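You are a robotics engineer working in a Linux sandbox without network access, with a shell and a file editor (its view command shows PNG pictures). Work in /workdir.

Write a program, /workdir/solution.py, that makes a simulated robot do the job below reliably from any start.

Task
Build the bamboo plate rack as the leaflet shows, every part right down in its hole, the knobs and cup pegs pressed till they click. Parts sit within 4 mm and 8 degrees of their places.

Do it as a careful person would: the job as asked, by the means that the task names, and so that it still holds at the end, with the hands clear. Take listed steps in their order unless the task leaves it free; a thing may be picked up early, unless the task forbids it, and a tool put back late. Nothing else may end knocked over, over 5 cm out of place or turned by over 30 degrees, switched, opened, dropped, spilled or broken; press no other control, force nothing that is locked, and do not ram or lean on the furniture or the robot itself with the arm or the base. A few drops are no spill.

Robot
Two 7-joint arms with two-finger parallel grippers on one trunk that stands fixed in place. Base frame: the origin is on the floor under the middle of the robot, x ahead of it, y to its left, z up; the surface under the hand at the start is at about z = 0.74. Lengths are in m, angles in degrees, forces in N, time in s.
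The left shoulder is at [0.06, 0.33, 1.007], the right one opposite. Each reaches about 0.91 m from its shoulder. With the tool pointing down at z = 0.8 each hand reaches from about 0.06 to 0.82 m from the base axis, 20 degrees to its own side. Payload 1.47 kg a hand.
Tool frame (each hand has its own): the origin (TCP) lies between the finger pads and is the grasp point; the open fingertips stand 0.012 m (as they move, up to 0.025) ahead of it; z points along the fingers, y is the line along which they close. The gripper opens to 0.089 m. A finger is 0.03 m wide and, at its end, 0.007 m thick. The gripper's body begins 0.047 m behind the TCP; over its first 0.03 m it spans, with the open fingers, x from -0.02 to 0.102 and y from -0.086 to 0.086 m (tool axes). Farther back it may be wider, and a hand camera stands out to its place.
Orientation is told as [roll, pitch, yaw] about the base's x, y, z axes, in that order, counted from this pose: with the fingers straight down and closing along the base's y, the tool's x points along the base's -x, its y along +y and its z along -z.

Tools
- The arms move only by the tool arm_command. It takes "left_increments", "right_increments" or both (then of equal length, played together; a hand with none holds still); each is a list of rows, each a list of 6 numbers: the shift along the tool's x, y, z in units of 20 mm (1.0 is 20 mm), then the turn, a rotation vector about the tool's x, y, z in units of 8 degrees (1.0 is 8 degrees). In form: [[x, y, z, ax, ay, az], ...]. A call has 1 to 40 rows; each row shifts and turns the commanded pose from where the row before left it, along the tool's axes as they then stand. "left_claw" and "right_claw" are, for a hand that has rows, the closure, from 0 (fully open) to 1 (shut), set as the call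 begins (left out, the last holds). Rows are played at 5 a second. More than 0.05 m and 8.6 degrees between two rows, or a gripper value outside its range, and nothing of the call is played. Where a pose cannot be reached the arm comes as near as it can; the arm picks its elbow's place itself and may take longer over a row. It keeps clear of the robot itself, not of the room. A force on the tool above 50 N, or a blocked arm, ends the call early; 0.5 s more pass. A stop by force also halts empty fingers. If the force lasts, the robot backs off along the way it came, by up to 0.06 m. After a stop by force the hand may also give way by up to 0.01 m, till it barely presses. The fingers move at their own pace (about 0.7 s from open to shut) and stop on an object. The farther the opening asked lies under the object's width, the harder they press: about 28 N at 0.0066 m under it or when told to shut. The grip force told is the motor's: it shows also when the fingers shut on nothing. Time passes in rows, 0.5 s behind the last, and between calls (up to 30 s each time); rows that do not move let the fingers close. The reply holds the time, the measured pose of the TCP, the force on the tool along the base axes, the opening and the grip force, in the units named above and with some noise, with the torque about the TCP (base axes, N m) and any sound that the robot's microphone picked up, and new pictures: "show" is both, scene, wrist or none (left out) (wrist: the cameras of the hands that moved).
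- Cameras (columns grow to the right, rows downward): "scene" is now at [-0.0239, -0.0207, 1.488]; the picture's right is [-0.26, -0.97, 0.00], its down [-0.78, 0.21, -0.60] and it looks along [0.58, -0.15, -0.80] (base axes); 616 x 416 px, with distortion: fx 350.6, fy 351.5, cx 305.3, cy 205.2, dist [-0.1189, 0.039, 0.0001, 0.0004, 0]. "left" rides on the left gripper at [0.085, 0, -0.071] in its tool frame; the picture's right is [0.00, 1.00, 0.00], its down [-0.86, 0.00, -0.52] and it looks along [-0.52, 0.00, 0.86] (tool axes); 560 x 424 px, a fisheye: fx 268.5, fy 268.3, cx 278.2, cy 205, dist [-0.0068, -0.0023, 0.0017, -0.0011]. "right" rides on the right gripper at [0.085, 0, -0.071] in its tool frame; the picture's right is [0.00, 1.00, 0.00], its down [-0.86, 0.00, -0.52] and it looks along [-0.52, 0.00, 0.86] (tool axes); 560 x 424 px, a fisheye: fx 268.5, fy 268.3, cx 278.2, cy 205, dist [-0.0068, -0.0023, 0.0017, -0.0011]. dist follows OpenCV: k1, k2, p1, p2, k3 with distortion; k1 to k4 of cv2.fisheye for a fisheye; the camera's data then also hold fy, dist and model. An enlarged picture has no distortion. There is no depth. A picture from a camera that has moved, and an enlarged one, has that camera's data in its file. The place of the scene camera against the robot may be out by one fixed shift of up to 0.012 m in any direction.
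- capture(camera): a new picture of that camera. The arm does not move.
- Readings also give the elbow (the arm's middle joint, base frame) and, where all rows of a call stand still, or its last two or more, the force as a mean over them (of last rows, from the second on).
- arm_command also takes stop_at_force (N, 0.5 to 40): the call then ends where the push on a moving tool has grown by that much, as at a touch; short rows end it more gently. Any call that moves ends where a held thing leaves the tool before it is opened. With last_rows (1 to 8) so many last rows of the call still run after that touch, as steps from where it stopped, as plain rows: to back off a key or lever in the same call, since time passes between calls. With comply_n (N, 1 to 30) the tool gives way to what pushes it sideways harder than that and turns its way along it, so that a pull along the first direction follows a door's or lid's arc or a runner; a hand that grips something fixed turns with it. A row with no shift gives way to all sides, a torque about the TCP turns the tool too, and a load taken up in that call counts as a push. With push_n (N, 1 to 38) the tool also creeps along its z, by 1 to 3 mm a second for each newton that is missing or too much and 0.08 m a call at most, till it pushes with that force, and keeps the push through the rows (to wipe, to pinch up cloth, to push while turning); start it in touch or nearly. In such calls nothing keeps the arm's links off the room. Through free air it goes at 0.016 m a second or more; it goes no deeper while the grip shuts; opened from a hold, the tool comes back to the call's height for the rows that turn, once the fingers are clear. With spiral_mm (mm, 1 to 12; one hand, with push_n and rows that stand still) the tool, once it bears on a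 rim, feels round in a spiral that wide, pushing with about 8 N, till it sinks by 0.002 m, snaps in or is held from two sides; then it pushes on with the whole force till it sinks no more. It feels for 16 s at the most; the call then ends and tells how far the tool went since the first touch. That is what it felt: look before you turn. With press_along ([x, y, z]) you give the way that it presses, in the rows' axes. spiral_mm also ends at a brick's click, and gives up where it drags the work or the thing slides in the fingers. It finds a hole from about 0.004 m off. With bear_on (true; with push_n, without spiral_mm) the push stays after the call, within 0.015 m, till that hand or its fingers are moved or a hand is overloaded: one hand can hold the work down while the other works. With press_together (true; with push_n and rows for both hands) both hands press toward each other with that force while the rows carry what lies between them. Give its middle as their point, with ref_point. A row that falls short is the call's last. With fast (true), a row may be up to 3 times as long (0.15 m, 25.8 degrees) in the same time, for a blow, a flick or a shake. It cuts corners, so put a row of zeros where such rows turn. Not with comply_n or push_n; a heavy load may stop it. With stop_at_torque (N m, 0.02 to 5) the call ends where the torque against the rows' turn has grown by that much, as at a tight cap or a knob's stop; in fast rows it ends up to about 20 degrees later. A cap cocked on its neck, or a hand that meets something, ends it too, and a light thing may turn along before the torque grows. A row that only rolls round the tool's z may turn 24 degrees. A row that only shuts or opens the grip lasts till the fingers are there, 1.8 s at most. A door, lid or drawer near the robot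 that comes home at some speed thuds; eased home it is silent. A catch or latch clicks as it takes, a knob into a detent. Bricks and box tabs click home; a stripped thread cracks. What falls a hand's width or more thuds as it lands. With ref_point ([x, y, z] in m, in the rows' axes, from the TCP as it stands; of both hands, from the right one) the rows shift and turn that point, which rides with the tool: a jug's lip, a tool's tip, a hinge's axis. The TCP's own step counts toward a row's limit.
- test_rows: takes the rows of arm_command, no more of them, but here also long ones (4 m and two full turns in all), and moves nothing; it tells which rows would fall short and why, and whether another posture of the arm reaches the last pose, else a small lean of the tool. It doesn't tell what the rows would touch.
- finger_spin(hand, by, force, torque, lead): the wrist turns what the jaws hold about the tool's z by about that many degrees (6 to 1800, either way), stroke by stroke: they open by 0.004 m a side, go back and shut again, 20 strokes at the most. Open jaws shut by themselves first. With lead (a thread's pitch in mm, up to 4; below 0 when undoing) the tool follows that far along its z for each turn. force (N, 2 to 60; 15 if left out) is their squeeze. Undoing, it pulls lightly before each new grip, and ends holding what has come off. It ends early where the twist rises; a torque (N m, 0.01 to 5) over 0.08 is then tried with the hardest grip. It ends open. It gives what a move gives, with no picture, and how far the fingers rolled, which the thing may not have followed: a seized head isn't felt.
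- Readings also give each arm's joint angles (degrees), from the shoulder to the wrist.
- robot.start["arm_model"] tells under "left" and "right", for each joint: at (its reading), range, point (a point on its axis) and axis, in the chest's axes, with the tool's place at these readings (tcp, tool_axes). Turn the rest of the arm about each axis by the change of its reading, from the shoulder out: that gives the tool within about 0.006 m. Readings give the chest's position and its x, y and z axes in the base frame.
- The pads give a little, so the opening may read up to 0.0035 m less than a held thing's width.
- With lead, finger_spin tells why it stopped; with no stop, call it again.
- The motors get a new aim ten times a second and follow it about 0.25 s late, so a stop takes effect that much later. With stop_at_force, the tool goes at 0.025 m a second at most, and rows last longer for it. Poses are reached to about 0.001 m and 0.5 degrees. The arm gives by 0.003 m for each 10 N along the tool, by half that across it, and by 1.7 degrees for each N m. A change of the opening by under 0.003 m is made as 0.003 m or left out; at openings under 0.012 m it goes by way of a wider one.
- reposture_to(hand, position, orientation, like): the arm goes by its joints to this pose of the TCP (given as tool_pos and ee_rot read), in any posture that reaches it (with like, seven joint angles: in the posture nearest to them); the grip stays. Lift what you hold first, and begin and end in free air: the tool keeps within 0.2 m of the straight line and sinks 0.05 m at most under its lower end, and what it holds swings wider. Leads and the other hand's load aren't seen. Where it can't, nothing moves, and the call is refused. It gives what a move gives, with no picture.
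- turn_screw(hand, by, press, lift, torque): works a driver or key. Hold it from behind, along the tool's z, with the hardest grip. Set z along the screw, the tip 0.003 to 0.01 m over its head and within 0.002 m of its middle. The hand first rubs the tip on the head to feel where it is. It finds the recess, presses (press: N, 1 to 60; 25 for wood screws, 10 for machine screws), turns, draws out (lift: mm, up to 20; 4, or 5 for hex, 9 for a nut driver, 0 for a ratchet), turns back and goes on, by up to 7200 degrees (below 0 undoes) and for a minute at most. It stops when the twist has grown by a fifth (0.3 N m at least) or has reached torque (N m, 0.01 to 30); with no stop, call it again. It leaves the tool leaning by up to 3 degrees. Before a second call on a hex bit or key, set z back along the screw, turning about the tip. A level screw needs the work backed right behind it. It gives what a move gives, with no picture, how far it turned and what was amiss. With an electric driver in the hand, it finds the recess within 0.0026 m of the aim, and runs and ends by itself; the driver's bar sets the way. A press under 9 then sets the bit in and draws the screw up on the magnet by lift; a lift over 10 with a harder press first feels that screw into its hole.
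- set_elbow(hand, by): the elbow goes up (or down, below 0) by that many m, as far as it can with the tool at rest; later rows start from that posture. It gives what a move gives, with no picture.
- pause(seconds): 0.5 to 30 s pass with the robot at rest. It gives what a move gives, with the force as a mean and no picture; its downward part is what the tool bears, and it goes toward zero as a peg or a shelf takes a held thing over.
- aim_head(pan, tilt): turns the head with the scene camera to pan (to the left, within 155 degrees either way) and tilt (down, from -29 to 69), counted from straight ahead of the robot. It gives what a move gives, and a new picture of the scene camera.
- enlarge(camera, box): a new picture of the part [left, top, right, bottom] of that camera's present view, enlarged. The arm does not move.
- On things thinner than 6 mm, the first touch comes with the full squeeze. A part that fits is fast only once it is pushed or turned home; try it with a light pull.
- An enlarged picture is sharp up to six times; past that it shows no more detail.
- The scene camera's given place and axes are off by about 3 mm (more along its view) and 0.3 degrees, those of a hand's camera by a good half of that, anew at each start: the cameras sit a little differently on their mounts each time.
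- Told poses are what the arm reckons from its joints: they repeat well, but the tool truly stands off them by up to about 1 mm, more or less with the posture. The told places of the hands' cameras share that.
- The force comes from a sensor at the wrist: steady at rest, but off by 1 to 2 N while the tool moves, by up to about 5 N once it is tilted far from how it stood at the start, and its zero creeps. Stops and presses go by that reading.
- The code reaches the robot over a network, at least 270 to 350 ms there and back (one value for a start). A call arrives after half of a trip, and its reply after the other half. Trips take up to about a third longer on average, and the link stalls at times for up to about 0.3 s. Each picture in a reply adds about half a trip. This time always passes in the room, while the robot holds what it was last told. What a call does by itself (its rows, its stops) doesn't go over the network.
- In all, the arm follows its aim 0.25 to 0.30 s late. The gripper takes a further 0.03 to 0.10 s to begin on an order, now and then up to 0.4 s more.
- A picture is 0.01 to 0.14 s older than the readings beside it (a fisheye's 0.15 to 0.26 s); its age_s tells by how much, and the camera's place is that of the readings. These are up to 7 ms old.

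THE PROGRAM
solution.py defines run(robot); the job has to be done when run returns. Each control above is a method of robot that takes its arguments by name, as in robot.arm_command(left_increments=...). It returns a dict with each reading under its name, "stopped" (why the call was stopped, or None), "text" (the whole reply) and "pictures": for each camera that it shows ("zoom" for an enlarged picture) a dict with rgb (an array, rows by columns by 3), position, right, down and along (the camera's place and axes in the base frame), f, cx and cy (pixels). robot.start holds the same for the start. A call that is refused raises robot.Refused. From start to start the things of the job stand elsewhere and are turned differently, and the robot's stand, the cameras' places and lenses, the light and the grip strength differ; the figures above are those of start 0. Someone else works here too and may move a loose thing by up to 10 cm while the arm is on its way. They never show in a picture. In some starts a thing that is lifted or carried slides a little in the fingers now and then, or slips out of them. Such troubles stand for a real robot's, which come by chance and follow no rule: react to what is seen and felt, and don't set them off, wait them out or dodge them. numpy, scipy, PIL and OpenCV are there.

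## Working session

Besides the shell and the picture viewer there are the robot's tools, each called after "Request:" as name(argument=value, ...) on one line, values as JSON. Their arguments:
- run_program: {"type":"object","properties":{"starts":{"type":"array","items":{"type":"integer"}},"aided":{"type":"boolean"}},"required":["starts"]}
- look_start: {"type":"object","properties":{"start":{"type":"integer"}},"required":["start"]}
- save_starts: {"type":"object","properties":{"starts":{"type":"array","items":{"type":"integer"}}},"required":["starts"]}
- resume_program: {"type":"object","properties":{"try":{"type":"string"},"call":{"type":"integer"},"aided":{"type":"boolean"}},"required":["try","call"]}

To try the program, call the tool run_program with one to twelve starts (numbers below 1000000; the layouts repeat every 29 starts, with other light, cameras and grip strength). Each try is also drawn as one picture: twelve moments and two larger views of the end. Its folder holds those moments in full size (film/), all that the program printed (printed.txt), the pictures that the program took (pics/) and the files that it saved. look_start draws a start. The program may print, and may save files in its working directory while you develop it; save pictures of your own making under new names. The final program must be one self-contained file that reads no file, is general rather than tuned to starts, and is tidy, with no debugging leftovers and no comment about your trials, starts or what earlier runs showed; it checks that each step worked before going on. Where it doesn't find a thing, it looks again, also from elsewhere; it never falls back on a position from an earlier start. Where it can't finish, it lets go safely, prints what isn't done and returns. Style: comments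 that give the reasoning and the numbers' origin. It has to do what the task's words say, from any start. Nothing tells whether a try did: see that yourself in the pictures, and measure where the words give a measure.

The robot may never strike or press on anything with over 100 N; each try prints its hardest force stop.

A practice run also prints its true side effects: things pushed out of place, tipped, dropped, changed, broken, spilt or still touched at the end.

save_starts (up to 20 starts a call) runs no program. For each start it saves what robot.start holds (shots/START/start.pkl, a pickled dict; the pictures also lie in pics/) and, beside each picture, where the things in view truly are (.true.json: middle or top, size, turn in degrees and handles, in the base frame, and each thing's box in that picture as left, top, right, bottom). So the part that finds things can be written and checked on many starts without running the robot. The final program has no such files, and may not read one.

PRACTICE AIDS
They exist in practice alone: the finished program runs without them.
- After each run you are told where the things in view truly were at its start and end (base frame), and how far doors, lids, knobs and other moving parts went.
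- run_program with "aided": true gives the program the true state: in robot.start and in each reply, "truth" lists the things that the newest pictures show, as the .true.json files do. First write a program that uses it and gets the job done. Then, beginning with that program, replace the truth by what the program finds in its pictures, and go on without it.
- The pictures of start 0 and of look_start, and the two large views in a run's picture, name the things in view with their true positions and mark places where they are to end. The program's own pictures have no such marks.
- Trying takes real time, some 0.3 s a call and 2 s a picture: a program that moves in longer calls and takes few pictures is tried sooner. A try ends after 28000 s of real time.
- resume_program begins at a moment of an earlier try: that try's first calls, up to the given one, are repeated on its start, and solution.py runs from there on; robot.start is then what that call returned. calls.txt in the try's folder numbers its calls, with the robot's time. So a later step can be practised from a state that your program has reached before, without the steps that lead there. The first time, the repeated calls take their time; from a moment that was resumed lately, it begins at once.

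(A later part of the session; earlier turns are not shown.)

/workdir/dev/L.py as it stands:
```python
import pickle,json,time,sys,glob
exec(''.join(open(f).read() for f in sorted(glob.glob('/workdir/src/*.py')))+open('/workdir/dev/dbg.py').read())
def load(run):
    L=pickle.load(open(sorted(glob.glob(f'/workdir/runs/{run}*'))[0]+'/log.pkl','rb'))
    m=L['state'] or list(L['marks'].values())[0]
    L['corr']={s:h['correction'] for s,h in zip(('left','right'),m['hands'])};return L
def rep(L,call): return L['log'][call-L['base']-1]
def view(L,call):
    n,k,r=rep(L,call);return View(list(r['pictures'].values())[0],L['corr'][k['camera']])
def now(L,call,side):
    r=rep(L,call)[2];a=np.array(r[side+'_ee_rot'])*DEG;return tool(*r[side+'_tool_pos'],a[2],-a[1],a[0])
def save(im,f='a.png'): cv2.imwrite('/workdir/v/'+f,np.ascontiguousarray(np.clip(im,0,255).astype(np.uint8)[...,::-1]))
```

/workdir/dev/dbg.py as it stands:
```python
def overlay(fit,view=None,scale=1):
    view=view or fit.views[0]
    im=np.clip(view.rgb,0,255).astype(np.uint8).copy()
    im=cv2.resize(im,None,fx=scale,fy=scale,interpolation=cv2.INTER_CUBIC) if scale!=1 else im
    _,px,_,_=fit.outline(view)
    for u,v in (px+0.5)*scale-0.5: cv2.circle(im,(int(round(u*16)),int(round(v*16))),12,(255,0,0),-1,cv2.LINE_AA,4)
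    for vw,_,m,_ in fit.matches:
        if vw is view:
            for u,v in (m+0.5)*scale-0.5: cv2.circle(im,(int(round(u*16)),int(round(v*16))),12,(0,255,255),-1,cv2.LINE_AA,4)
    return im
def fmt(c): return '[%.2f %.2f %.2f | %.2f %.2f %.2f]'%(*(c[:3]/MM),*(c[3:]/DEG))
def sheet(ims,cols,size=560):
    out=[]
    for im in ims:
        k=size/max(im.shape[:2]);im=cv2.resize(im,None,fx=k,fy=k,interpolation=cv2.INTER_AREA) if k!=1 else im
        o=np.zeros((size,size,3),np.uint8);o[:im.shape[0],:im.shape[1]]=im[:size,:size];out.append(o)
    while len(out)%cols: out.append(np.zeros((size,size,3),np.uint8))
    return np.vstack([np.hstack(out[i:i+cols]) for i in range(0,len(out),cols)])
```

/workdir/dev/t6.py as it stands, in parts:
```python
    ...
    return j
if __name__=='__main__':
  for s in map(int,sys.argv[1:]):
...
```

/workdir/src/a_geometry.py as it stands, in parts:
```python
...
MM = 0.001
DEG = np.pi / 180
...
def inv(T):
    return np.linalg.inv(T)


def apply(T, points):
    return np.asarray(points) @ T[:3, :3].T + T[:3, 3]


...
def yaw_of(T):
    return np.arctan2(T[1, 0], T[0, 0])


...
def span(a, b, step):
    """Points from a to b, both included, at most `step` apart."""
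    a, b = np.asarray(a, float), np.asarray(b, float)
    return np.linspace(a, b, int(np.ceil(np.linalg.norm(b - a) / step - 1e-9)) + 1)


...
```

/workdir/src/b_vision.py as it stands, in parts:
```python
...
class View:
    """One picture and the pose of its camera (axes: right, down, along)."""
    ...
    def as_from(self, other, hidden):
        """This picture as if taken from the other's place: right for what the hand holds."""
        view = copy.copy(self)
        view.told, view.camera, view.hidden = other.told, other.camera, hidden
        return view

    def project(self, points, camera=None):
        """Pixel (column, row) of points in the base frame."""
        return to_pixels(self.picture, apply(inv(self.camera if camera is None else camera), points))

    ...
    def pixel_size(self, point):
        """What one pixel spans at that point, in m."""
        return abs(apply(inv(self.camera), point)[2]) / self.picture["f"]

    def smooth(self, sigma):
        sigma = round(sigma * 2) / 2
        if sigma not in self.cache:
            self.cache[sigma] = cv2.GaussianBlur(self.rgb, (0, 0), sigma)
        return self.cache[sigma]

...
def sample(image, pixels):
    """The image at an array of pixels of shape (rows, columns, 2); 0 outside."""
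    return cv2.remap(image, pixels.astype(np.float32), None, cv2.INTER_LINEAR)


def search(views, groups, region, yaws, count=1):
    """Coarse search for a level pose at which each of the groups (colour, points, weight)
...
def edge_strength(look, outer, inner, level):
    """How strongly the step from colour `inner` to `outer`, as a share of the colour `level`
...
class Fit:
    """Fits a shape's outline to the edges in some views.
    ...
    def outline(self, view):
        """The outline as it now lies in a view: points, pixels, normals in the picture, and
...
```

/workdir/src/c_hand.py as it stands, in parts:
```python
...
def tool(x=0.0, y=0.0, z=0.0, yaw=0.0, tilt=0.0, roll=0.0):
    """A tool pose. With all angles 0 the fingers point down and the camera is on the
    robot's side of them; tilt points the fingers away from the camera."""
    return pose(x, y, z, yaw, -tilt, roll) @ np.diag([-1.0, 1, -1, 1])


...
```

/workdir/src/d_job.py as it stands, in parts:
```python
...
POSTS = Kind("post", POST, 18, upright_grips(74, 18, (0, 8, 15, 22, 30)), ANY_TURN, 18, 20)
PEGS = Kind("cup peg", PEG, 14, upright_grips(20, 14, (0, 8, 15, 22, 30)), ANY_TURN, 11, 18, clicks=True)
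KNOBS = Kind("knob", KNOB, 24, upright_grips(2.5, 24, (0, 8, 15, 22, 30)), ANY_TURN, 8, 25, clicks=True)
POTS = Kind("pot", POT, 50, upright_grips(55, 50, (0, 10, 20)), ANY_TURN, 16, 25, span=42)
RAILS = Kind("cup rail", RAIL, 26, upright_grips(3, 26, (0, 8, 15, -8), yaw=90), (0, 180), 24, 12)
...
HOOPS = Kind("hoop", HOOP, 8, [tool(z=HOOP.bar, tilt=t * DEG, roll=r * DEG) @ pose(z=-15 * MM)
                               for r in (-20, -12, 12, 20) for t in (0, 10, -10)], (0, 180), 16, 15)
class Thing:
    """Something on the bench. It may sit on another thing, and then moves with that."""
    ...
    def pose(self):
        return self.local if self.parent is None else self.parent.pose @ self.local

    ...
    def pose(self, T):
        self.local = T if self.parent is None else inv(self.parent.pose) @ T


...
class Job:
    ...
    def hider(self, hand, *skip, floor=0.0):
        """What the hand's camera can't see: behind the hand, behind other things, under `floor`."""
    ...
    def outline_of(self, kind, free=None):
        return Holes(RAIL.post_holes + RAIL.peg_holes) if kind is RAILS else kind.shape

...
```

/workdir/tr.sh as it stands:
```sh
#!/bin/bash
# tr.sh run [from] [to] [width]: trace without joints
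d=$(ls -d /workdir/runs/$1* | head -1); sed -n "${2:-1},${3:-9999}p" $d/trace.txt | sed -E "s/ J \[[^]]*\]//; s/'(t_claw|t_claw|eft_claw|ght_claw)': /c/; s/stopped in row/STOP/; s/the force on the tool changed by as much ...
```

```bash
cd /workdir && grep -n "==== step" runs/017_start8/trace.txt | tail -2; n=$(grep -n "==== step" runs/017_start8/trace.txt | tail -1 | cut -d: -f1); ./tr.sh 017_start8 $n $((n+60)) 170
```

```text
480:==== step 13 hoop call 349
521:==== step 14 hoop call 377
==== step 14 hoop call 377
378 t=709.1 l n=2 [0.467,0.071,0.9519] [-13.1,0.4,4.4] F [0.4,-0.4,0.0] w 0.0184 0.2 c0.8 
      miss [-0.30 0.36 1.00 | 0.10 -0.06 -0.08]
379 t=712.7 l n=0 [0.5199,0.1444,0.9564] [0.5,9.9,138.0] F [0.4,-0.3,0.3] w 0.0184 0.0  
380 t=716.3 l n=0 [0.6747,0.2501,0.9531] [11.9,0.3,-88.3] F [0.4,0.0,0.3] w 0.0184 0.0  
381 t=718.2 l n=5 [0.6749,0.2502,0.8775] [11.8,0.3,-88.3] F [-0.1,-0.5,0.4] w 0.0264 0.1 c0.71 
382 enlarge camera: left,box: [160,89,362,291] 
    fit_382_80_sight wood [0.56 0.90 -0.04 | 0.00 0.05 -0.04] sp [0.13 0.26 0.25 | 0.13 0.07 0.04] sup 1.00 sw -0.03 n=222 0.4s
383 t=720.1 l n=1 [0.6753,0.2516,0.8695] [11.8,0.3,-88.3] F [0.2,-0.4,0.4] w 0.0264 0.1 c0.71 
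384 t=722.0 l n=5 [0.6757,0.2511,0.8477] [11.8,0.3,-88.3] F [0.2,-0.4,0.3] w 0.0264 0.0 at_force: 5,c0.71 
385 t=723.8 l n=3 [0.6758,0.251,0.8482] [11.8,0.3,-88.3] F [0.3,-0.3,0.5] w 0.008 28.1 c1.0 
386 t=725.9 l n=6 [0.6755,0.251,0.879] [11.8,0.3,-88.3] F [0.3,-0.4,0.2] w 0.008 28.1 c1.0 
387 t=728.6 l n=6 [0.6755,0.2517,1.0284] [11.7,0.3,-88.3] F [0.3,-0.5,-0.5] w 0.008 27.8 c1.0 
388 t=731.1 l n=0 [0.4645,0.1061,1.0293] [12.2,-0.1,-176.2] F [0.3,-0.3,0.4] w 0.008 27.9  
389 t=733.2 l n=6 [0.4643,0.106,0.9202] [12.1,-0.1,-176.1] F [0.0,-0.5,-0.1] w 0.008 28.0 c1.0 
390 enlarge camera: left,box: [135,97,361,323] 
391 t=735.1 l n=3 [0.4646,0.1062,0.8951] [12.1,-0.1,-176.0] F [0.2,-0.4,0.0] w 0.008 28.1 c1.0 
392 enlarge camera: left,box: [137,104,357,324] 
    fit_392_81_fit_in_hand wood [0.08 -0.12 0.40 | 0.50 -0.56 -0.07] sp [0.16 0.05 0.18 | 0.05 0.10 0.11] sup 0.95 sw -0.07 n=293 0.1s
    fit_392_82_fit_in_hand wood [0.04 -0.13 0.65 | 0.52 -0.64 -0.06] sp [0.20 0.05 0.21 | 0.05 0.11 0.12] sup 0.96 sw -0.05 n=299 0.3s
    fit_392_83_aim_at_seat hole [0.17 -0.22 -0.01 | 0.08 0.04 0.02] sp [0.05 0.03 0.13 | 0.08 0.08 0.03] sup 0.91 sw -0.16 n=243 0.1s
393 t=737.6 l n=3 [0.465,0.1053,0.8881] [12.3,0.5,-176.1] F [0.2,-0.6,0.4] w 0.008 27.7 c1.0 
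394 t=740.2 l n=20 [0.4647,0.1052,0.8782] [12.3,0.3,-176.1] F [-0.4,-0.5,0.6] w 0.008 27.6 at_force: 9,c1.0 STOP 9 (left hand): 
395 t=742.0 l n=5 [0.4643,0.1055,0.8958] [12.4,0.8,-176.0] F [0.0,-0.3,0.2] w 0.008 28.2 c1.0 
      miss [-0.54 0.54 -0.56 | 0.02 0.27 0.03]
396 t=743.5 l n=3 [0.4645,0.106,0.9207] [12.4,0.6,-176.1] F [0.4,-0.5,0.1] w 0.008 28.1 c1.0 
397 enlarge camera: left,box: [136,99,360,323] 
398 t=745.5 l n=3 [0.4645,0.1061,0.8955] [12.4,0.6,-176.1] F [0.2,-0.5,0.2] w 0.008 27.6 c1.0 
399 enlarge camera: left,box: [137,104,357,324] 
    fit_399_84_fit_in_hand wood [-0.15 0.13 0.23 | 1.11 -0.15 0.02] sp [0.15 0.05 0.16 | 0.05 0.09 0.12] sup 0.96 sw -0.05 n=292 0.1s
    fit_399_85_fit_in_hand wood [-0.32 0.11 0.45 | 1.13 -0.11 0.08] sp [0.20 0.06 0.20 | 0.05 0.10 0.12] sup 0.96 sw -0.03 n=296 0.3s
    fit_399_86_aim_at_seat hole [-0.27 -0.03 0.15 | 0.00 0.08 -0.10] sp [0.05 0.03 0.12 | 0.08 0.08 0.03] sup 0.92 sw -0.16 n=237 0.1s
400 t=748.0 l n=3 [0.4644,0.1057,0.8885] [13.4,0.4,-176.1] F [0.3,-0.1,0.8] w 0.008 27.9 c1.0 
      miss [-0.36 0.72 -0.07 | 0.20 -0.22 -0.04]
401 t=750.7 l n=20 [0.4648,0.1061,0.8783] [13.4,0.4,-176.1] F [-0.6,-0.6,0.6] w 0.008 27.8 at_force: 9,c1.0 STOP 9 (left hand): 
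402 t=752.5 l n=5 [0.4648,0.1063,0.8953] [13.5,0.8,-176.1] F [0.1,-0.3,0.4] w 0.008 28.3 c1.0 
403 t=754.0 l n=3 [0.4645,0.1064,0.9204] [13.5,0.8,-176.1] F [0.2,-0.5,0.2] w 0.008 27.9 c1.0 
404 enlarge camera: left,box: [134,100,358,324] 
405 t=755.9 l n=3 [0.4637,0.1065,0.8953] [13.5,0.8,-176.1] F [0.2,-0.3,0.3] w 0.008 27.8 c1.0 
      miss [-1.00 -0.14 -0.09 | 0.10 0.17 0.06]
406 enlarge camera: left,box: [135,104,355,324] 
    fit_406_87_fit_in_hand wood [-0.09 0.10 0.03 | 0.89 -0.04 0.03] sp [0.14 0.05 0.15 | 0.04 0.09 0.09] sup 0.95 sw -0.04 n=299 0.1s
    fit_406_88_fit_in_hand wood [-0.14 0.10 0.06 | 0.91 -0.01 0.05] sp [0.17 0.05 0.19 | 0.04 0.10 0.09] sup 0.95 sw -0.03 n=298 0.3s
    fit_406_89_aim_at_seat hole [0.08 0.11 0.11 | 0.01 0.07 0.07] sp [0.05 0.03 0.11 | 0.07 0.07 0.03] sup 0.88 sw -0.14 n=285 0.1s
407 t=758.4 l n=3 [0.4643,0.1066,0.8881] [14.5,0.6,-176.1] F [0.2,0.0,0.2] w 0.008 27.8 c1.0 
408 t=761.0 l n=20 [0.4648,0.1061,0.8786] [14.4,0.6,-176.2] F [-0.2,-0.2,0.9] w 0.008 28.2 at_force: 9,c1.0 STOP 9 (left hand): 
409 t=762.9 l n=5 [0.4647,0.1072,0.8953] [14.5,0.7,-176.2] F [0.2,-0.3,0.1] w 0.008 27.8 c1.0 
410 t=764.3 l n=3 [0.4646,0.1072,0.92] [14.5,0.7,-176.2] F [0.4,-0.2,0.2] w 0.008 27.8 c1.0 
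411 enlarge camera: left,box: [133,100,357,324] 
412 t=766.2 l n=3 [0.464,0.1068,0.8953] [14.4,0.7,-176.2] F [0.2,-0.2,0.4] w 0.008 28.3 c1.0 
      miss [-0.82 -0.07 -0.06 | 0.09 -0.02 0.22]
413 enlarge camera: left,box: [134,104,354,324] 
    fit_413_90_fit_in_hand wood [-0.06 0.03 -0.00 | 0.62 -0.12 0.11] sp [0.13 0.04 0.15 | 0.04 0.09 0.08] sup 0.95 sw -0.03 n=307 0.1s
    fit_413_91_fit_in_hand wood [-0.06 0.03 0.01 | 0.63 -0.13 0.11] sp [0.17 0.04 0.19 | 0.04 0.09 0.08] sup 0.94 sw -0.03 n=306 0.3s
    fit_413_92_aim_at_seat hole [-0.12 -0.03 0.05 | 0.01 0.08 -0.08] sp [0.05 0.03 0.11 | 0.08 0.08 0.03] sup 0.95 sw -0.16 n=240 0.1s
414 t=768.6 l n=3 [0.4642,0.107,0.8878] [15.0,0.6,-176.2] F [0.2,-0.2,0.5] w 0.008 27.8 c1.0 
415 t=771.3 l n=20 [0.4647,0.1064,0.8781] [15.0,0.6,-176.2] F [-0.6,-0.5,0.8] w 0.008 27.5 at_force: 9,c1.0 STOP 9 (left hand): 
416 t=773.1 l n=5 [0.4642,0.1071,0.8953] [15.0,0.6,-176.1] F [0.0,0.0,0.5] w 0.0076 27.8 c1.0 
Traceback (most recent call last):
  File "solution.py",line 1357,in run
    DEV(job,R,state,marks)
```

```bash
cd /workdir && grep -h "spiral_mm\|piral" runs/017_start11/trace.txt runs/017_start14/trace.txt | sed -E "s/ J \[[^]]*\]//" | cut -c1-520; python3 - <<'P'
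import re,glob,numpy as np
for d in sorted(glob.glob('/workdir/runs/017*')):
  out={}
  for t in open(d+'/trace.txt').read().split('==== step ')[1:]:
    Ls=[l for l in t.split('\n') if 'fit_in_hand' in l]
    for a,b in zip(Ls[::2],Ls[1::2]):
        out.setdefault(t.split(' call')[0].split(' ',1)[1],[]).append(a.split()[0][4:7]+':'+re.search(r'sup 0?([\d.]+)',a).group(1)[-2:])
  print(d[-7:],' | '.join(k[-4:]+' '+' '.join(x[4:] for x in v) for k,v in out.items()))
P
```

```text
416 t=803.2 l n=2 [0.5132, 0.0966, 0.8625] [15.0, 1.7, 177.0] F [0.3, -0.2, 1.4] w 0.0076 22.2 {'push_n': 10, 'piral_mm': 4, 'ss_along': [-0.026354577411712023, -0.25970213333398146, 0.9653290828475174], 'eft_claw': 1.0} the left tool went since the first touch: [-0.0025, -0.0006, -0.0168] stopped in row 2 (left hand): it sank and bears again, or is held from two sides; the commanded pose is now the measured one
406 t=770.5 l n=2 [0.5478, 0.0175, 0.8598] [13.5, 1.5, 173.8] F [-2.7, 1.1, 8.2] w 0.0077 25.8 {'push_n': 10, 'piral_mm': 4, 'ss_along': [-0.01789107743943541, -0.22945533450667135, 0.9731547455643875], 'eft_claw': 1.0} the left tool went since the first touch: [-0.0003, 0.0001, -0.0036]
_start1 post 95 83 | rail 95 | knob 95 77 |  peg 89 74 77 76 | hoop 89 79 84 79 74 86 91 92 | pot 90
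start10 post 94 93 87 | rail 97 | knob 89 97 |  peg 83 62 70 85 | hoop 89 82 84 88 88 89 92 89 | pot 83
start11 post 94 88 | rail 91 | knob 92 94 |  peg 77 76 66 70 | hoop 88 88 88 87 87 93 89 93 92 88 92 | pot 94
start12 post 74 84 | rail 00 | knob 80 34 97 |  peg 92 59 65 76 | hoop 79 81 84 85 88 89 90
start13 post 98 86 | rail 99 | knob 97 96 |  peg 80 65 66 81 | hoop 85 78 81 85 88 96 90 | pot 79
start14 post 94 84 | rail 00 | knob 93 99 |  peg 77 86 81 87 | hoop 74 81 82 85 83 81 94 93 90
_start2 post 93 80 | rail 98 | knob 00 98 66 |  peg 67 71 76 78 | hoop 85 82 81 80 84 85 98 | pot 88
_start3 post 96 90 | rail 00 | knob 98 91 |  peg 76 73 70 75 | hoop 77 78 76 81
_start5 post 87 88 87 | rail 99 | knob 95 92 |  peg 93 76 75 83 | hoop 79 79 81 83
_start7 post 95 89 | rail 96 | knob 88 93
_start8 post 93 86 | rail 98 | knob 99 95 |  peg 79 71 79 86 | hoop 90 77 63 69 78 80 95 96 95 95
_start9 post 92 83 | rail 91 | knob 98 78 |  peg 77 74 53 78 | hoop 82 65
```

```bash
cd /workdir && cat > dev/inhand.py <<'P'
# collects the in-hand cases of some runs -> dev/cases.pkl
exec(open('/workdir/dev/L.py').read())
NAMES={'post':('rack post',67.5),'cup peg':('cup peg',38),'knob':('post knob',11),'pot':('spoon pot',42.5),'cup rail':('cup rail',8),'hoop':('plate hoop',46.5)}
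cases=[]
for d in sorted(glob.glob('/workdir/runs/'+sys.argv[1]+'*')):
    L=pickle.load(open(d+'/log.pkl','rb'));m=list(L['marks'].values())[0]
    log=L['log']
    for i in range(2,len(log)):
        if log[i][0]=='enlarge' and log[i-2][0]=='enlarge' and any(L['held'][i]) and any(L['held'][i-2]):
            side=log[i][1]['camera'];s=side=='right';kind,held=L['held'][i][s]
            h=m['hands'][s];r=log[i-1][2]
            step=max(k for k,v in L['marks'].items() if v['call']<=i)
            a=np.array(r[side+'_ee_rot'])*DEG;T=tool(*r[side+'_tool_pos'],a[2],-a[1],a[0])
            nm,hh=NAMES[kind];mid=apply(held,[0,0,hh*MM]);err=None
            c=[(np.linalg.norm(apply(inv(T),t['centre'])-mid),k,t) for k,t in enumerate(log[i][2].get('truth') or []) if t['name']==nm]
            if c and min(c)[0]<.02: err=apply(inv(T),min(c)[2]['centre'])
            pics=[]
            for j in (i-2,i):
                p=dict(log[j][2]['pictures']['zoom']);p['rgb']=cv2.imencode('.png',np.asarray(p['rgb'],np.uint8))[1];pics.append(p)
            cases.append(dict(run=d.split('/')[-1],call=i+1,side=side,kind=kind,held=held,mount=h['mount'],corr=h['correction'],now=T,opening=r[side+'_width'],pics=pics,true=err,mid=hh*MM,mark=L['marks'][step]))
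pickle.dump(cases,open('/workdir/dev/cases.pkl','wb'));print(len(cases),sum(c['true'] is not None for c in cases))
P
python3 dev/inhand.py 017; ls -la dev/cases.pkl
```

```text
190 168
-rw-r--r-- 1 agent agent 169814802 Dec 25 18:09 dev/cases.pkl
```

```bash
cd /workdir && cat > dev/t20.py <<'P'
exec(open('/workdir/dev/L.py').read())
import types
KINDS = {k.name: k for k in (POSTS, PEGS, KNOBS, POTS, RAILS, HOOPS)}
cases=pickle.load(open('/workdir/dev/cases.pkl','rb'))
def setup(c):
    job=Job.__new__(Job);s=c['mark']
    job.things=[Thing.__new__(Thing) for _ in s['things']]
    for t,d in zip(job.things,s['things']):
        t.__dict__.update(d);t.kind=KINDS.get(d['kind']);t.parent=None if d['parent'] is None else job.things[d['parent']]
        if t.kind:t.balls=t.kind.shape.balls
    part=[t for t in job.things if t.kind is KINDS[c['kind']] and not t.seated][0]
    hand=types.SimpleNamespace(load=part,held=c['held'].copy(),now=c['now'],opening=c['opening'],mount=c['mount'])
    job.hands=[hand]
    views=[View(dict(p,rgb=cv2.imdecode(p['rgb'],1)),c['corr']) for p in c['pics']]
    return job,hand,views
def contrast(f):
    tot=[]
    for view in f.views:
        pts,px,ac,_=f.outline(view)
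        if not len(pts): continue
        size=view.pixel_size(f.pose[:3,3]);b=max(1.0,0.2*MM/size)
        at=(px+ac*f.swell/size)[None];im=view.smooth(b)
        o,i=sample(im,at+b*ac),sample(im,at-b*ac)
        s=edge_strength(f.shape.look,o,i,(o+i)/2)[0];tot.append(s/(s+0.08))
    return np.concatenate(tot).mean() if tot else 0
def fits(job,hand,views):
    part,T=hand.load,views[-1].told@inv(hand.mount)
    views=[v.as_from(views[-1],job.hider(hand,part)) for v in views]
    shape,axes=job.outline_of(part.kind),T@pose(z=15*MM);roll=part.kind is HOOPS
    out=[Fit(views,shape,T@hand.held,[0.3*MM]*3+[0.3*DEG]*3,axes=axes)]
    for z in span(-9*MM,9*MM,3*MM):
        out.append(Fit(views,shape,T@pose(z=z)@hand.held,(0.7*MM,0.3*MM,2*MM,(2 if roll else 0.4)*DEG,2*DEG,0.3*DEG),{0:2*MM,2:1.5*MM,4:4*DEG,**({3:4*DEG} if roll else {})},axes=axes))
    return T,out
if __name__=='__main__':
  for c in cases:
    if c['true'] is None: continue
    e=(c['true']-apply(c['held'],[0,0,c['mid']]))/MM
    if np.abs(e).max()<2.4 and not (len(sys.argv)>1 and c['call']%9==0): continue
    job,hand,views=setup(c);t=time.time();T,fs=fits(job,hand,views)
    print(c['run'][4:],c['call'],c['kind'],'true err',np.round(e,1),'%.1fs'%(time.time()-t))
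    print('    '+' '.join('%s s%d c%d'%(str(np.round((apply(inv(T)@f.pose,[0,0,c['mid']])-c['true'])/MM).astype(int).tolist()).replace(' ',''),f.support*100,contrast(f)*100) for f in fs))
P
python3 dev/t20.py 1
```

```text
start1 369 hoop true err [-0.5 -0.3 -0.1] 1.7s
    [1,2,0] s87 c59 [0,0,-6] s71 c54 [1,1,-1] s85 c59 [1,2,0] s86 c59 [0,2,1] s86 c59 [0,2,1] s86 c59 [0,2,1] s86 c59 [0,2,1] s82 c60
start1 432 pot true err [ 0.5 -0.5  0.1] 0.5s
    [0,1,0] s89 c64 [1,0,-3] s54 c49 [2,0,-6] s70 c52 [0,1,0] s91 c65 [0,1,0] s90 c65 [0,1,0] s89 c65 [-4,1,4] s49 c45 [-3,1,6] s9 c16
start10 99 cup rail true err [ 0.6  0.7 -0.1] 0.2s
    [0,-1,0] s96 c80 [0,-1,0] s73 c80 [0,-1,0] s97 c80 [0,-1,0] s96 c80 [0,-1,0] s96 c80 [0,-1,0] s96 c80 [-2,-1,2] s72 c63 [-2,-1,2] s70 c63
start10 387 hoop true err [-1.  -0.5  0.1] 1.7s
    [1,0,1] s88 c62 [1,0,-2] s87 c62 [1,0,-1] s86 c61 [1,0,-1] s88 c61 [0,0,1] s89 c62 [0,0,1] s89 c62 [0,0,1] s89 c62 [1,2,10] s63 c52
start11 72 post true err [ 0.8 -0.6  0.5] 0.8s
    [-1,1,0] s87 c71 [0,1,-8] s69 c62 [0,1,-6] s77 c66 [-1,1,0] s86 c71 [-1,1,0] s86 c71 [-1,1,0] s86 c71 [-3,1,5] s77 c63 [-3,1,10] s71 c59
start11 94 cup rail true err [1.7 1.  3.1] 0.2s
    [-1,-1,0] s91 c79 [-2,-1,-3] s38 c46 [-1,-1,1] s95 c80 [-1,-1,1] s95 c80 [-1,-1,1] s95 c80 [-1,-1,1] s95 c80 [-1,-1,1] s96 c80 [-3,-1,2] s70 c63
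start11 144 knob true err [ 0.5 -0.6  0.7] 0.6s
    [-1,1,-1] s95 c77 [1,1,-4] s57 c50 [0,1,-4] s55 c49 [-1,1,-1] s91 c77 [-1,1,-1] s96 c76 [-1,1,0] s92 c77 [-2,1,0] s94 c77 [-1,0,6] s23 c18
start11 324 hoop true err [-1.8  0.8 -0.1] 1.7s
    [1,0,0] s87 c61 [1,0,-1] s87 c61 [1,0,-1] s87 c61 [1,0,-1] s87 c61 [1,0,-1] s88 c61 [0,0,2] s90 c62 [0,0,2] s90 c62 [0,0,2] s90 c62
start11 351 hoop true err [-0.8  1.  -0.1] 1.7s
    [1,0,0] s86 c60 [2,-1,-3] s85 c59 [2,-1,-3] s85 c60 [1,-1,-1] s86 c59 [1,-1,-1] s85 c60 [0,0,1] s88 c60 [0,0,1] s88 c61 [0,0,2] s86 c59
start12 72 post true err [-0.3 -0.1 -0. ] 0.8s
    [0,0,0] s83 c68 [2,0,-8] s64 c57 [1,0,-5] s71 c61 [1,0,-4] s73 c62 [0,0,1] s83 c68 [0,0,1] s83 c68 [3,0,5] s68 c62 [3,0,8] s64 c57
start12 90 cup rail true err [ 0.3 -0.2  0.1] 0.2s
    [0,1,0] s100 c79 [0,1,0] s100 c79 [0,1,0] s100 c79 [0,1,0] s100 c79 [0,1,0] s100 c79 [0,1,0] s100 c79 [0,1,0] s100 c79 [0,1,0] s100 c79
start12 140 knob true err [-0.3 -0.3 -4.4] 0.6s
    [0,0,4] s33 c22 [0,1,1] s98 c83 [0,1,1] s97 c83 [0,1,1] s98 c83 [-1,1,1] s98 c83 [-1,1,2] s98 c83 [0,0,6] s22 c15 [-1,0,8] s16 c12
start12 147 knob true err [ 2.4 -0.1 -2.8] 0.6s
    [-2,0,3] s97 c83 [-3,0,-8] s36 c16 [-2,0,2] s97 c83 [-2,0,3] s97 c83 [-2,0,3] s97 c83 [-3,0,3] s97 c83 [-3,0,3] s97 c83 [-4,0,6] s38 c37
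start12 387 hoop true err [-0.7 -0.4  0. ] 1.7s
    [1,0,0] s88 c60 [1,0,-1] s89 c60 [1,0,0] s88 c61 [1,0,1] s89 c60 [0,0,1] s90 c60 [1,0,1] s90 c61 [0,0,1] s90 c61 [-1,0,5] s82 c56
start13 108 knob true err [-0.4 -0.3 -0.6] 0.5s
    [0,1,0] s96 c82 [3,1,-4] s58 c41 [1,1,-2] s54 c41 [0,1,1] s96 c81 [0,1,1] s97 c82 [-1,1,1] s98 c82 [-1,1,2] s98 c82 [-1,0,5] s33 c21
start13 225 cup peg true err [0.3 0.1 0.1] 0.7s
    [0,0,0] s69 c56 [0,0,-9] s35 c38 [1,0,0] s67 c58 [0,0,0] s69 c58 [0,0,0] s69 c57 [0,0,0] s62 c56 [-1,0,5] s64 c52 [-1,0,6] s62 c50
start13 252 cup peg true err [ 0.2 -0.9 -0. ] 0.7s
    [0,1,0] s80 c61 [1,1,-2] s78 c59 [1,1,-1] s84 c62 [0,1,-1] s80 c62 [0,1,-1] s82 c61 [0,1,-1] s85 c61 [-1,1,5] s59 c51 [-2,1,7] s39 c42
start13 279 hoop true err [-1.   0.7  0.3] 1.9s
    [1,0,0] s85 c62 [2,0,-2] s84 c61 [1,0,1] s86 c62 [2,0,-2] s83 c61 [1,0,1] s86 c61 [1,0,1] s87 c61 [1,0,1] s86 c61 [0,0,4] s81 c59
start13 360 hoop true err [-0.7 -0.  -0.2] 2.0s
    [1,1,1] s88 c63 [1,1,-1] s87 c62 [0,1,1] s88 c63 [0,1,1] s90 c63 [0,1,1] s89 c63 [0,1,2] s89 c63 [0,1,3] s89 c63 [-1,1,3] s86 c62
start14 90 cup rail true err [ 1.1 -0.6  0. ] 0.2s
    [-1,1,0] s99 c81 [-1,1,0] s99 c81 [-1,1,0] s98 c81 [-1,1,0] s99 c81 [-1,1,0] s99 c81 [-2,1,1] s73 c67 [-1,1,2] s69 c64 [-1,1,3] s39 c52
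start14 261 cup peg true err [ 1.4 -1.9  0.3] 0.7s
    [-1,2,0] s88 c62 [0,2,-2] s90 c60 [0,2,-1] s89 c61 [-1,2,-1] s86 c62 [-1,2,0] s86 c62 [-1,2,0] s88 c61 [-2,2,5] s64 c51 [-3,2,6] s69 c52
start14 396 hoop true err [-0.7  1.   0.5] 2.0s
    [1,-1,0] s94 c68 [1,-1,0] s94 c68 [0,-1,0] s94 c68 [0,-1,0] s95 c68 [0,-1,0] s95 c68 [0,-1,0] s95 c68 [0,-1,0] s95 c68 [0,-3,9] s75 c58
start14 434 hoop true err [-0.9  1.2 -4.2] 2.0s
    [0,-1,4] s90 c64 [1,-1,1] s94 c67 [1,-1,1] s94 c67 [0,-1,1] s94 c67 [0,-1,1] s94 c67 [0,-1,1] s94 c67 [5,-3,4] s65 c51 [3,-3,6] s62 c52
start2 72 post true err [ 0.  -1.   0.7] 0.7s
    [0,2,-1] s78 c67 [1,2,-9] s72 c63 [2,2,-7] s76 c63 [1,2,-3] s78 c66 [0,2,0] s84 c70 [0,2,0] s83 c70 [-2,2,7] s77 c63 [-2,2,10] s68 c59
start2 369 hoop true err [-0.8 -0.1 -0.7] 1.7s
    [1,0,1] s83 c59 [1,0,-1] s84 c58 [1,0,0] s83 c59 [0,0,1] s83 c58 [0,0,1] s83 c58 [0,0,1] s83 c58 [0,0,1] s85 c58 [0,0,1] s83 c59
start3 344 hoop true err [ 0.9 -1.6 -2.8] 1.7s
    [-1,2,3] s80 c59 [0,1,-1] s82 c60 [-1,2,1] s82 c60 [-1,2,1] s81 c60 [3,2,-2] s75 c57 [3,2,-2] s74 c57 [0,3,7] s66 c52 [0,3,7] s66 c53
start5 306 hoop true err [-0.  -1.7 -0.1] 1.6s
    [0,3,0] s79 c60 [1,2,0] s82 c59 [1,2,0] s79 c58 [0,2,1] s79 c58 [0,2,1] s78 c59 [3,3,-1] s76 c57 [1,3,3] s74 c56 [0,3,7] s69 c56
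start5 348 hoop true err [ 0.6 -2.8 -6.8] 1.6s
    [-1,3,7] s83 c59 [0,2,1] s85 c61 [0,3,1] s86 c61 [3,3,-2] s80 c59 [2,3,1] s77 c58 [2,3,3] s73 c57 [1,3,6] s66 c54 [3,4,7] s59 c49
start7 144 knob true err [-0.9 -0.4 -1.8] 0.7s
    [0,0,1] s93 c83 [1,0,0] s94 c83 [1,0,1] s94 c83 [1,0,1] s94 c83 [0,0,1] s94 c83 [0,0,2] s94 c83 [0,0,2] s95 c83 [1,0,5] s14 c22
start9 72 post true err [-0.8  0.7  1. ] 0.8s
    [1,-1,-1] s83 c68 [2,-1,-11] s65 c55 [2,-1,-7] s72 c60 [0,-1,-1] s84 c68 [0,-1,-1] s84 c68 [0,-1,0] s84 c68 [-1,-1,3] s71 c61 [-2,-1,5] s75 c61
start9 300 hoop true err [-0.5 -1.8 -5.1] 1.7s
    [0,2,5] s64 c53 [0,2,1] s64 c56 [0,2,1] s66 c56 [0,2,1] s66 c56 [0,2,2] s65 c56 [-2,2,7] s65 c55 [1,3,9] s55 c50 [0,3,13] s56 c51
```

```bash
cd /workdir && cat dev/t6.py; n=$(grep -n "==== step" runs/017_start12/trace.txt | tail -1 | cut -d: -f1); ./tr.sh 017_start12 $n $((n+18)) 150; python3 - <<'P'
exec(open('/workdir/dev/L.py').read())
L=load('017_start12');m=L['marks'][16]
for t in m['things']:
    if t['parent'] is None: print(t['kind'],np.round(t['local'][:3,3],3),round(yaw_of(t['local'])/DEG,1))
print([ (t['name'],t['centre']) for t in L['start']['truth'] if 'pot' in t['name'] or 'leaf' in t['name'] or 'mill' in t['name']])
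ims=[np.asarray(r['pictures']['right']['rgb']) for n,k,r in L['log'] if n=='capture' and k['camera']=='right']
save(np.vstack([np.hstack([i[::-1,::-1] for i in ims[:2]]),np.hstack([i[::-1,::-1] for i in ims[-3:-1]])]))
P
```

```text
# offline planner check on the saved layouts
import pickle,json,time,sys
exec(''.join(open('/workdir/src/'+f).read() for f in ('a_geometry.py','b_vision.py','c_hand.py','d_job.py')))
def truth(s):
    T={}
    for c in ['scene','left','right']:
        for t in json.load(open(f'/workdir/shots/{s}/pics/000_{c}.true.json'))['things']: T[(t['name'],tuple(t['centre']))]=t
    o={}
    for t in T.values(): o.setdefault(t['name'],[]).append(t)
    return o
class R: pass
LF=pickle.load(open('/workdir/dev/leaflets.pkl','rb'))
def world(s):
    r=R();r.start=pickle.load(open(f'/workdir/shots/{s}/start.pkl','rb'));T=truth(s);j=Job(r)
    t=T['plate rack frame'][0];j.frame=Thing(FRAME_BALLS,pose(*t['centre'][:2],FRAME_TOP,(t['yaw']+90)*DEG));j.things+=[j.frame,Thing(LEAFLET_BALLS,LF[s] if s not in(3,6,13) else pose(t['centre'][0]+0.16,t['centre'][1]-0.06,TABLE))]
    t=T['cup rail'][0];j.rail=new_part(RAILS,pose(*t['centre'][:2],TABLE,(t['yaw']+90)*DEG));j.things.append(j.rail)
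    t=T['plate hoop'];st=Thing(HOOP_STAND_BALLS,pose(*np.mean([h['centre'] for h in t],0)[:2],TABLE,t[0]['yaw']*DEG));j.things+=[st]+[new_part(HOOPS,p,st,STAND_TOP-p[2,3]) for p in HOOP_SPOTS]
    t=T['rack post'];a=(T['cup peg'][0]['yaw']+90)*DEG;st=Thing(PEG_STAND_BALLS,pose(*np.mean([h['centre'] for h in t],0)[:2],TABLE,a)@pose(-0.06));j.things+=[st]+[new_part(k,p,st,STAND_TOP-p[2,3]) for k,P in((POSTS,POST_SPOTS),(PEGS,PEG_SPOTS)) for p in P]
    j.things+=[new_part(KNOBS,pose(*k['centre'][:2],TABLE)) for k in T['post knob']]+[new_part(POTS,pose(*T['spoon pot'][0]['centre'][:2],TABLE))]
    return j
if __name__=='__main__':
  for s in map(int,sys.argv[1:]):
    j=world(s);o=[];t0=time.time()
    for kind,parent,seat in j.steps():
        parts=sorted([t for t in j.things if t.kind is kind and not t.seated],key=lambda t:t.pose[0,3])
        ops=sorted([(*o_,p) for p in parts[:2] for o_ in j.plan(p,parent,seat)],key=lambda o:o[0])
        if not ops: o.append(kind.name[-4:]+':NONE');part=parts[0]
        else:
            c,h,g,a,b,part=ops[0];A=part.pose@a@g;B=parent.pose@seat@b@g
            o.append('%s:%s%.1f l%d w%d/%d g%d/%d'%(kind.name[-4:],h.side[0],c,round(lean_of(g@inv(tool()))/DEG),h.arm.posture(A)[6]/DEG,h.arm.posture(B)[6]/DEG,clearance(A,kind.loose_grip,j.obstacles(part))/MM,clearance(B,kind.width+.01,j.obstacles(part,parent))/MM))
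        part.parent,part.local,part.seated=parent,seat,True
    print(s,'%.0fs'%(time.time()-t0),' | '.join(o))
==== step 16 pot call 413
414 t=777.2 l n=1 [0.4597,0.0541,0.9129] [-11.7,0.1,4.0] F [-1.3,0.1,0.2] w 0.0184 0.1 c0.8 
      miss [0.83 0.51 0.60 | 0.09 -0.14 0.02]
415 t=780.0 l n=0 [0.3609,0.4399,1.0795] [0.0,-0.2,50.0] F [-0.5,0.2,0.1] w 0.0184 0.0  
      miss [-0.50 -0.75 0.50 | 0.00 -0.20 0.08]
416 t=782.2 l n=3 [0.3602,0.44,1.0797] [0.0,-0.2,50.0] F [-0.5,0.2,0.1] w 0.0184 0.1 c0.8 
417 t=788.4 r n=0 [0.6503,-0.4481,1.0093] [0.1,-20.2,74.9] F [-0.2,-0.1,0.5] w 0.0236 0.0  
418 t=790.8 r n=8 [0.6503,-0.4482,0.8592] [-0.1,-20.1,75.0] F [0.0,-0.4,0.3] w 0.0683 0.0 c0.23 
419 enlarge camera: right,box: [193,89,365,261] 
    fit_419_90_sight pot [2.13 5.66 -0.17 | -0.04 -0.05 0.00] sp [0.15 0.41 0.26 | 0.13 0.09 0.00] sup 0.34 sw -0.18 n=130 0.1s
420 t=793.9 r n=6 [0.6499,-0.4483,1.0091] [-0.1,-20.1,74.9] F [-0.1,0.0,-0.1] w 0.0683 0.1 c0.23 
421 t=797.3 r n=0 [0.4856,-0.4682,1.0447] [-9.1,4.7,-166.2] F [-0.1,-0.2,0.8] w 0.0683 0.0  
422 t=800.6 r n=0 [0.5582,-0.4907,1.0804] [-0.1,-0.1,-47.8] F [-0.4,-0.1,0.5] w 0.0683 0.0  
423 t=802.2 r n=3 [0.5582,-0.4908,1.0799] [-0.1,-0.1,-47.9] F [-0.2,-0.1,0.5] w 0.0887 0.1 c0.0 
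424 capture camera: right 
425 t=804.8 r n=0 [0.5813,-0.3741,1.0795] [0.1,0.1,-34.7] F [0.0,-0.1,0.7] w 0.0887 0.0  
      miss [-0.54 -0.88 0.50 | -0.10 0.10 -0.04]
426 t=807.1 r n=3 [0.5813,-0.373,1.0798] [0.1,0.1,-34.7] F [0.1,0.2,0.7] w 0.0887 0.1 c0.0 
427 capture camera: right 
None [ 0.501 -0.093  0.776] 4.0
None [ 0.626 -0.198  0.74 ] 0.0
None [0.484 0.166 0.74 ] -2.9
None [ 0.495 -0.426  0.74 ] 16.0
pot [ 0.65  -0.448  0.74 ] 0.0
[('spoon pot', [0.699, -0.462, 0.782])]
```

View /workdir/v/a.png

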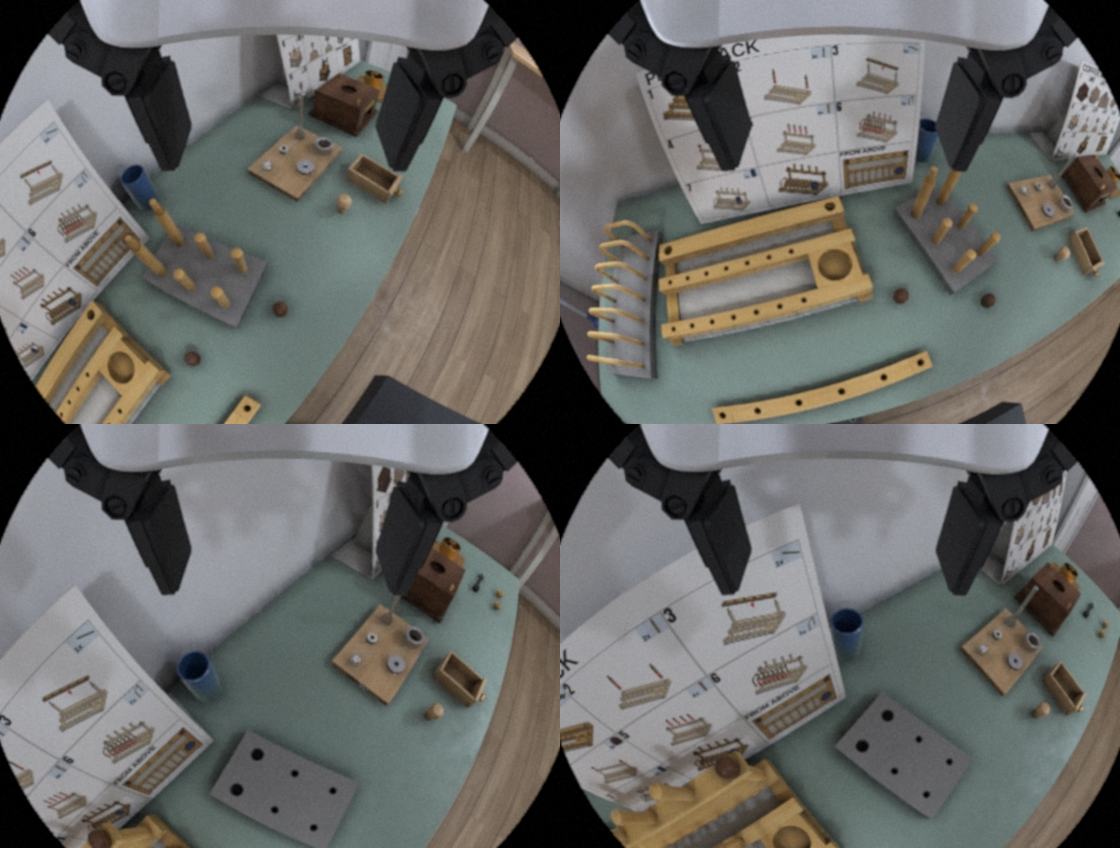

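```bash
cd /workdir && cat > dev/t21.py <<'P'
exec(open('/workdir/dev/L.py').read())
S={}
for d in sorted(glob.glob('/workdir/runs/014*'))+sorted(glob.glob('/workdir/runs/017*')):
    s=int(d.split('start')[1])
    L=pickle.load(open(d+'/log.pkl','rb'))
    if not L['marks']: continue
    m=list(L['marks'].values())[0]
    pics=[dict(list(r['pictures'].values())[0]) for n,k,r in L['log'] if n=='capture'][:4]
    tr={}
    for n,k,r in L['log'][:20]:
        for t in r.get('truth') or []: tr[t['name'],tuple(np.round(t['centre'],2))]=t
    S[s]=dict(pics=pics,mark=m,truth=list(tr.values()))
pickle.dump(S,open('/workdir/dev/surveys.pkl','wb'))
ims=[]
for s,v in sorted(S.items()):
    views=[View(p,h['correction']) for p,h in zip(v['pics'],[v['mark']['hands'][k] for k in (0,0,1,1)])]
    lf=v['mark']['things'][1]['local']
    X,Y=np.meshgrid(span(0.25,-0.10,2*MM),span(0.75,-0.65,2*MM),indexing='ij')
    P=apply(lf,np.stack([X,Y,0*X],-1))
    a=sample(views[0].rgb,views[0].project(P));b=sample(views[2].rgb,views[2].project(P))
    im=np.where((Y>0)[...,None],a,b)*1.3;im[int((0.25-0.115)/.002),::4]=(255,0,0)
    im=np.ascontiguousarray(np.clip(im,0,255).astype(np.uint8));cv2.putText(im,str(s),(300,20),0,0.7,(255,0,0),2);ims.append(im)
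    print(s,np.round(lf[:2,3],3),round(yaw_of(lf)/DEG,1),[np.round(apply(inv(lf),t['centre'])[:2],3) for t in v['truth'] if t['name']=='spoon pot'])
save(np.hstack([np.vstack(ims[:7]),np.vstack(ims[7:14])]))
P
python3 dev/t21.py
```

```text
1 [ 0.624 -0.088] 1.5 [array([-0.275, -0.324])]
2 [ 0.664 -0.18 ] 0.0 [array([-0.202, -0.343])]
3 [ 0.716 -0.072] 0.0 [array([-0.278, -0.303])]
4 [ 0.686 -0.184] 0.0 [array([-0.325, -0.209])]
5 [ 0.676 -0.096] 0.0 [array([-0.246, -0.328])]
6 [ 0.684 -0.092] 0.0 [array([-0.147, -0.335])]
7 [ 0.73 -0.05] 0.0 [array([-0.291, -0.373])]
8 [ 0.658 -0.152] 0.0 [array([-0.168, -0.325])]
9 [ 0.57  -0.096] 0.0 [array([-0.224, -0.385])]
10 [ 0.71  -0.038] 0.0 [array([-0.277, -0.316])]
11 [ 0.668 -0.026] 1.5 [array([-0.331, -0.276])]
12 [ 0.626 -0.198] 0.0 [array([ 0.073, -0.264])]
13 [ 0.726 -0.094] -1.5 [array([-0.237, -0.392])]
14 [ 0.706 -0.132] 0.0 [array([-0.279, -0.37 ])]
```

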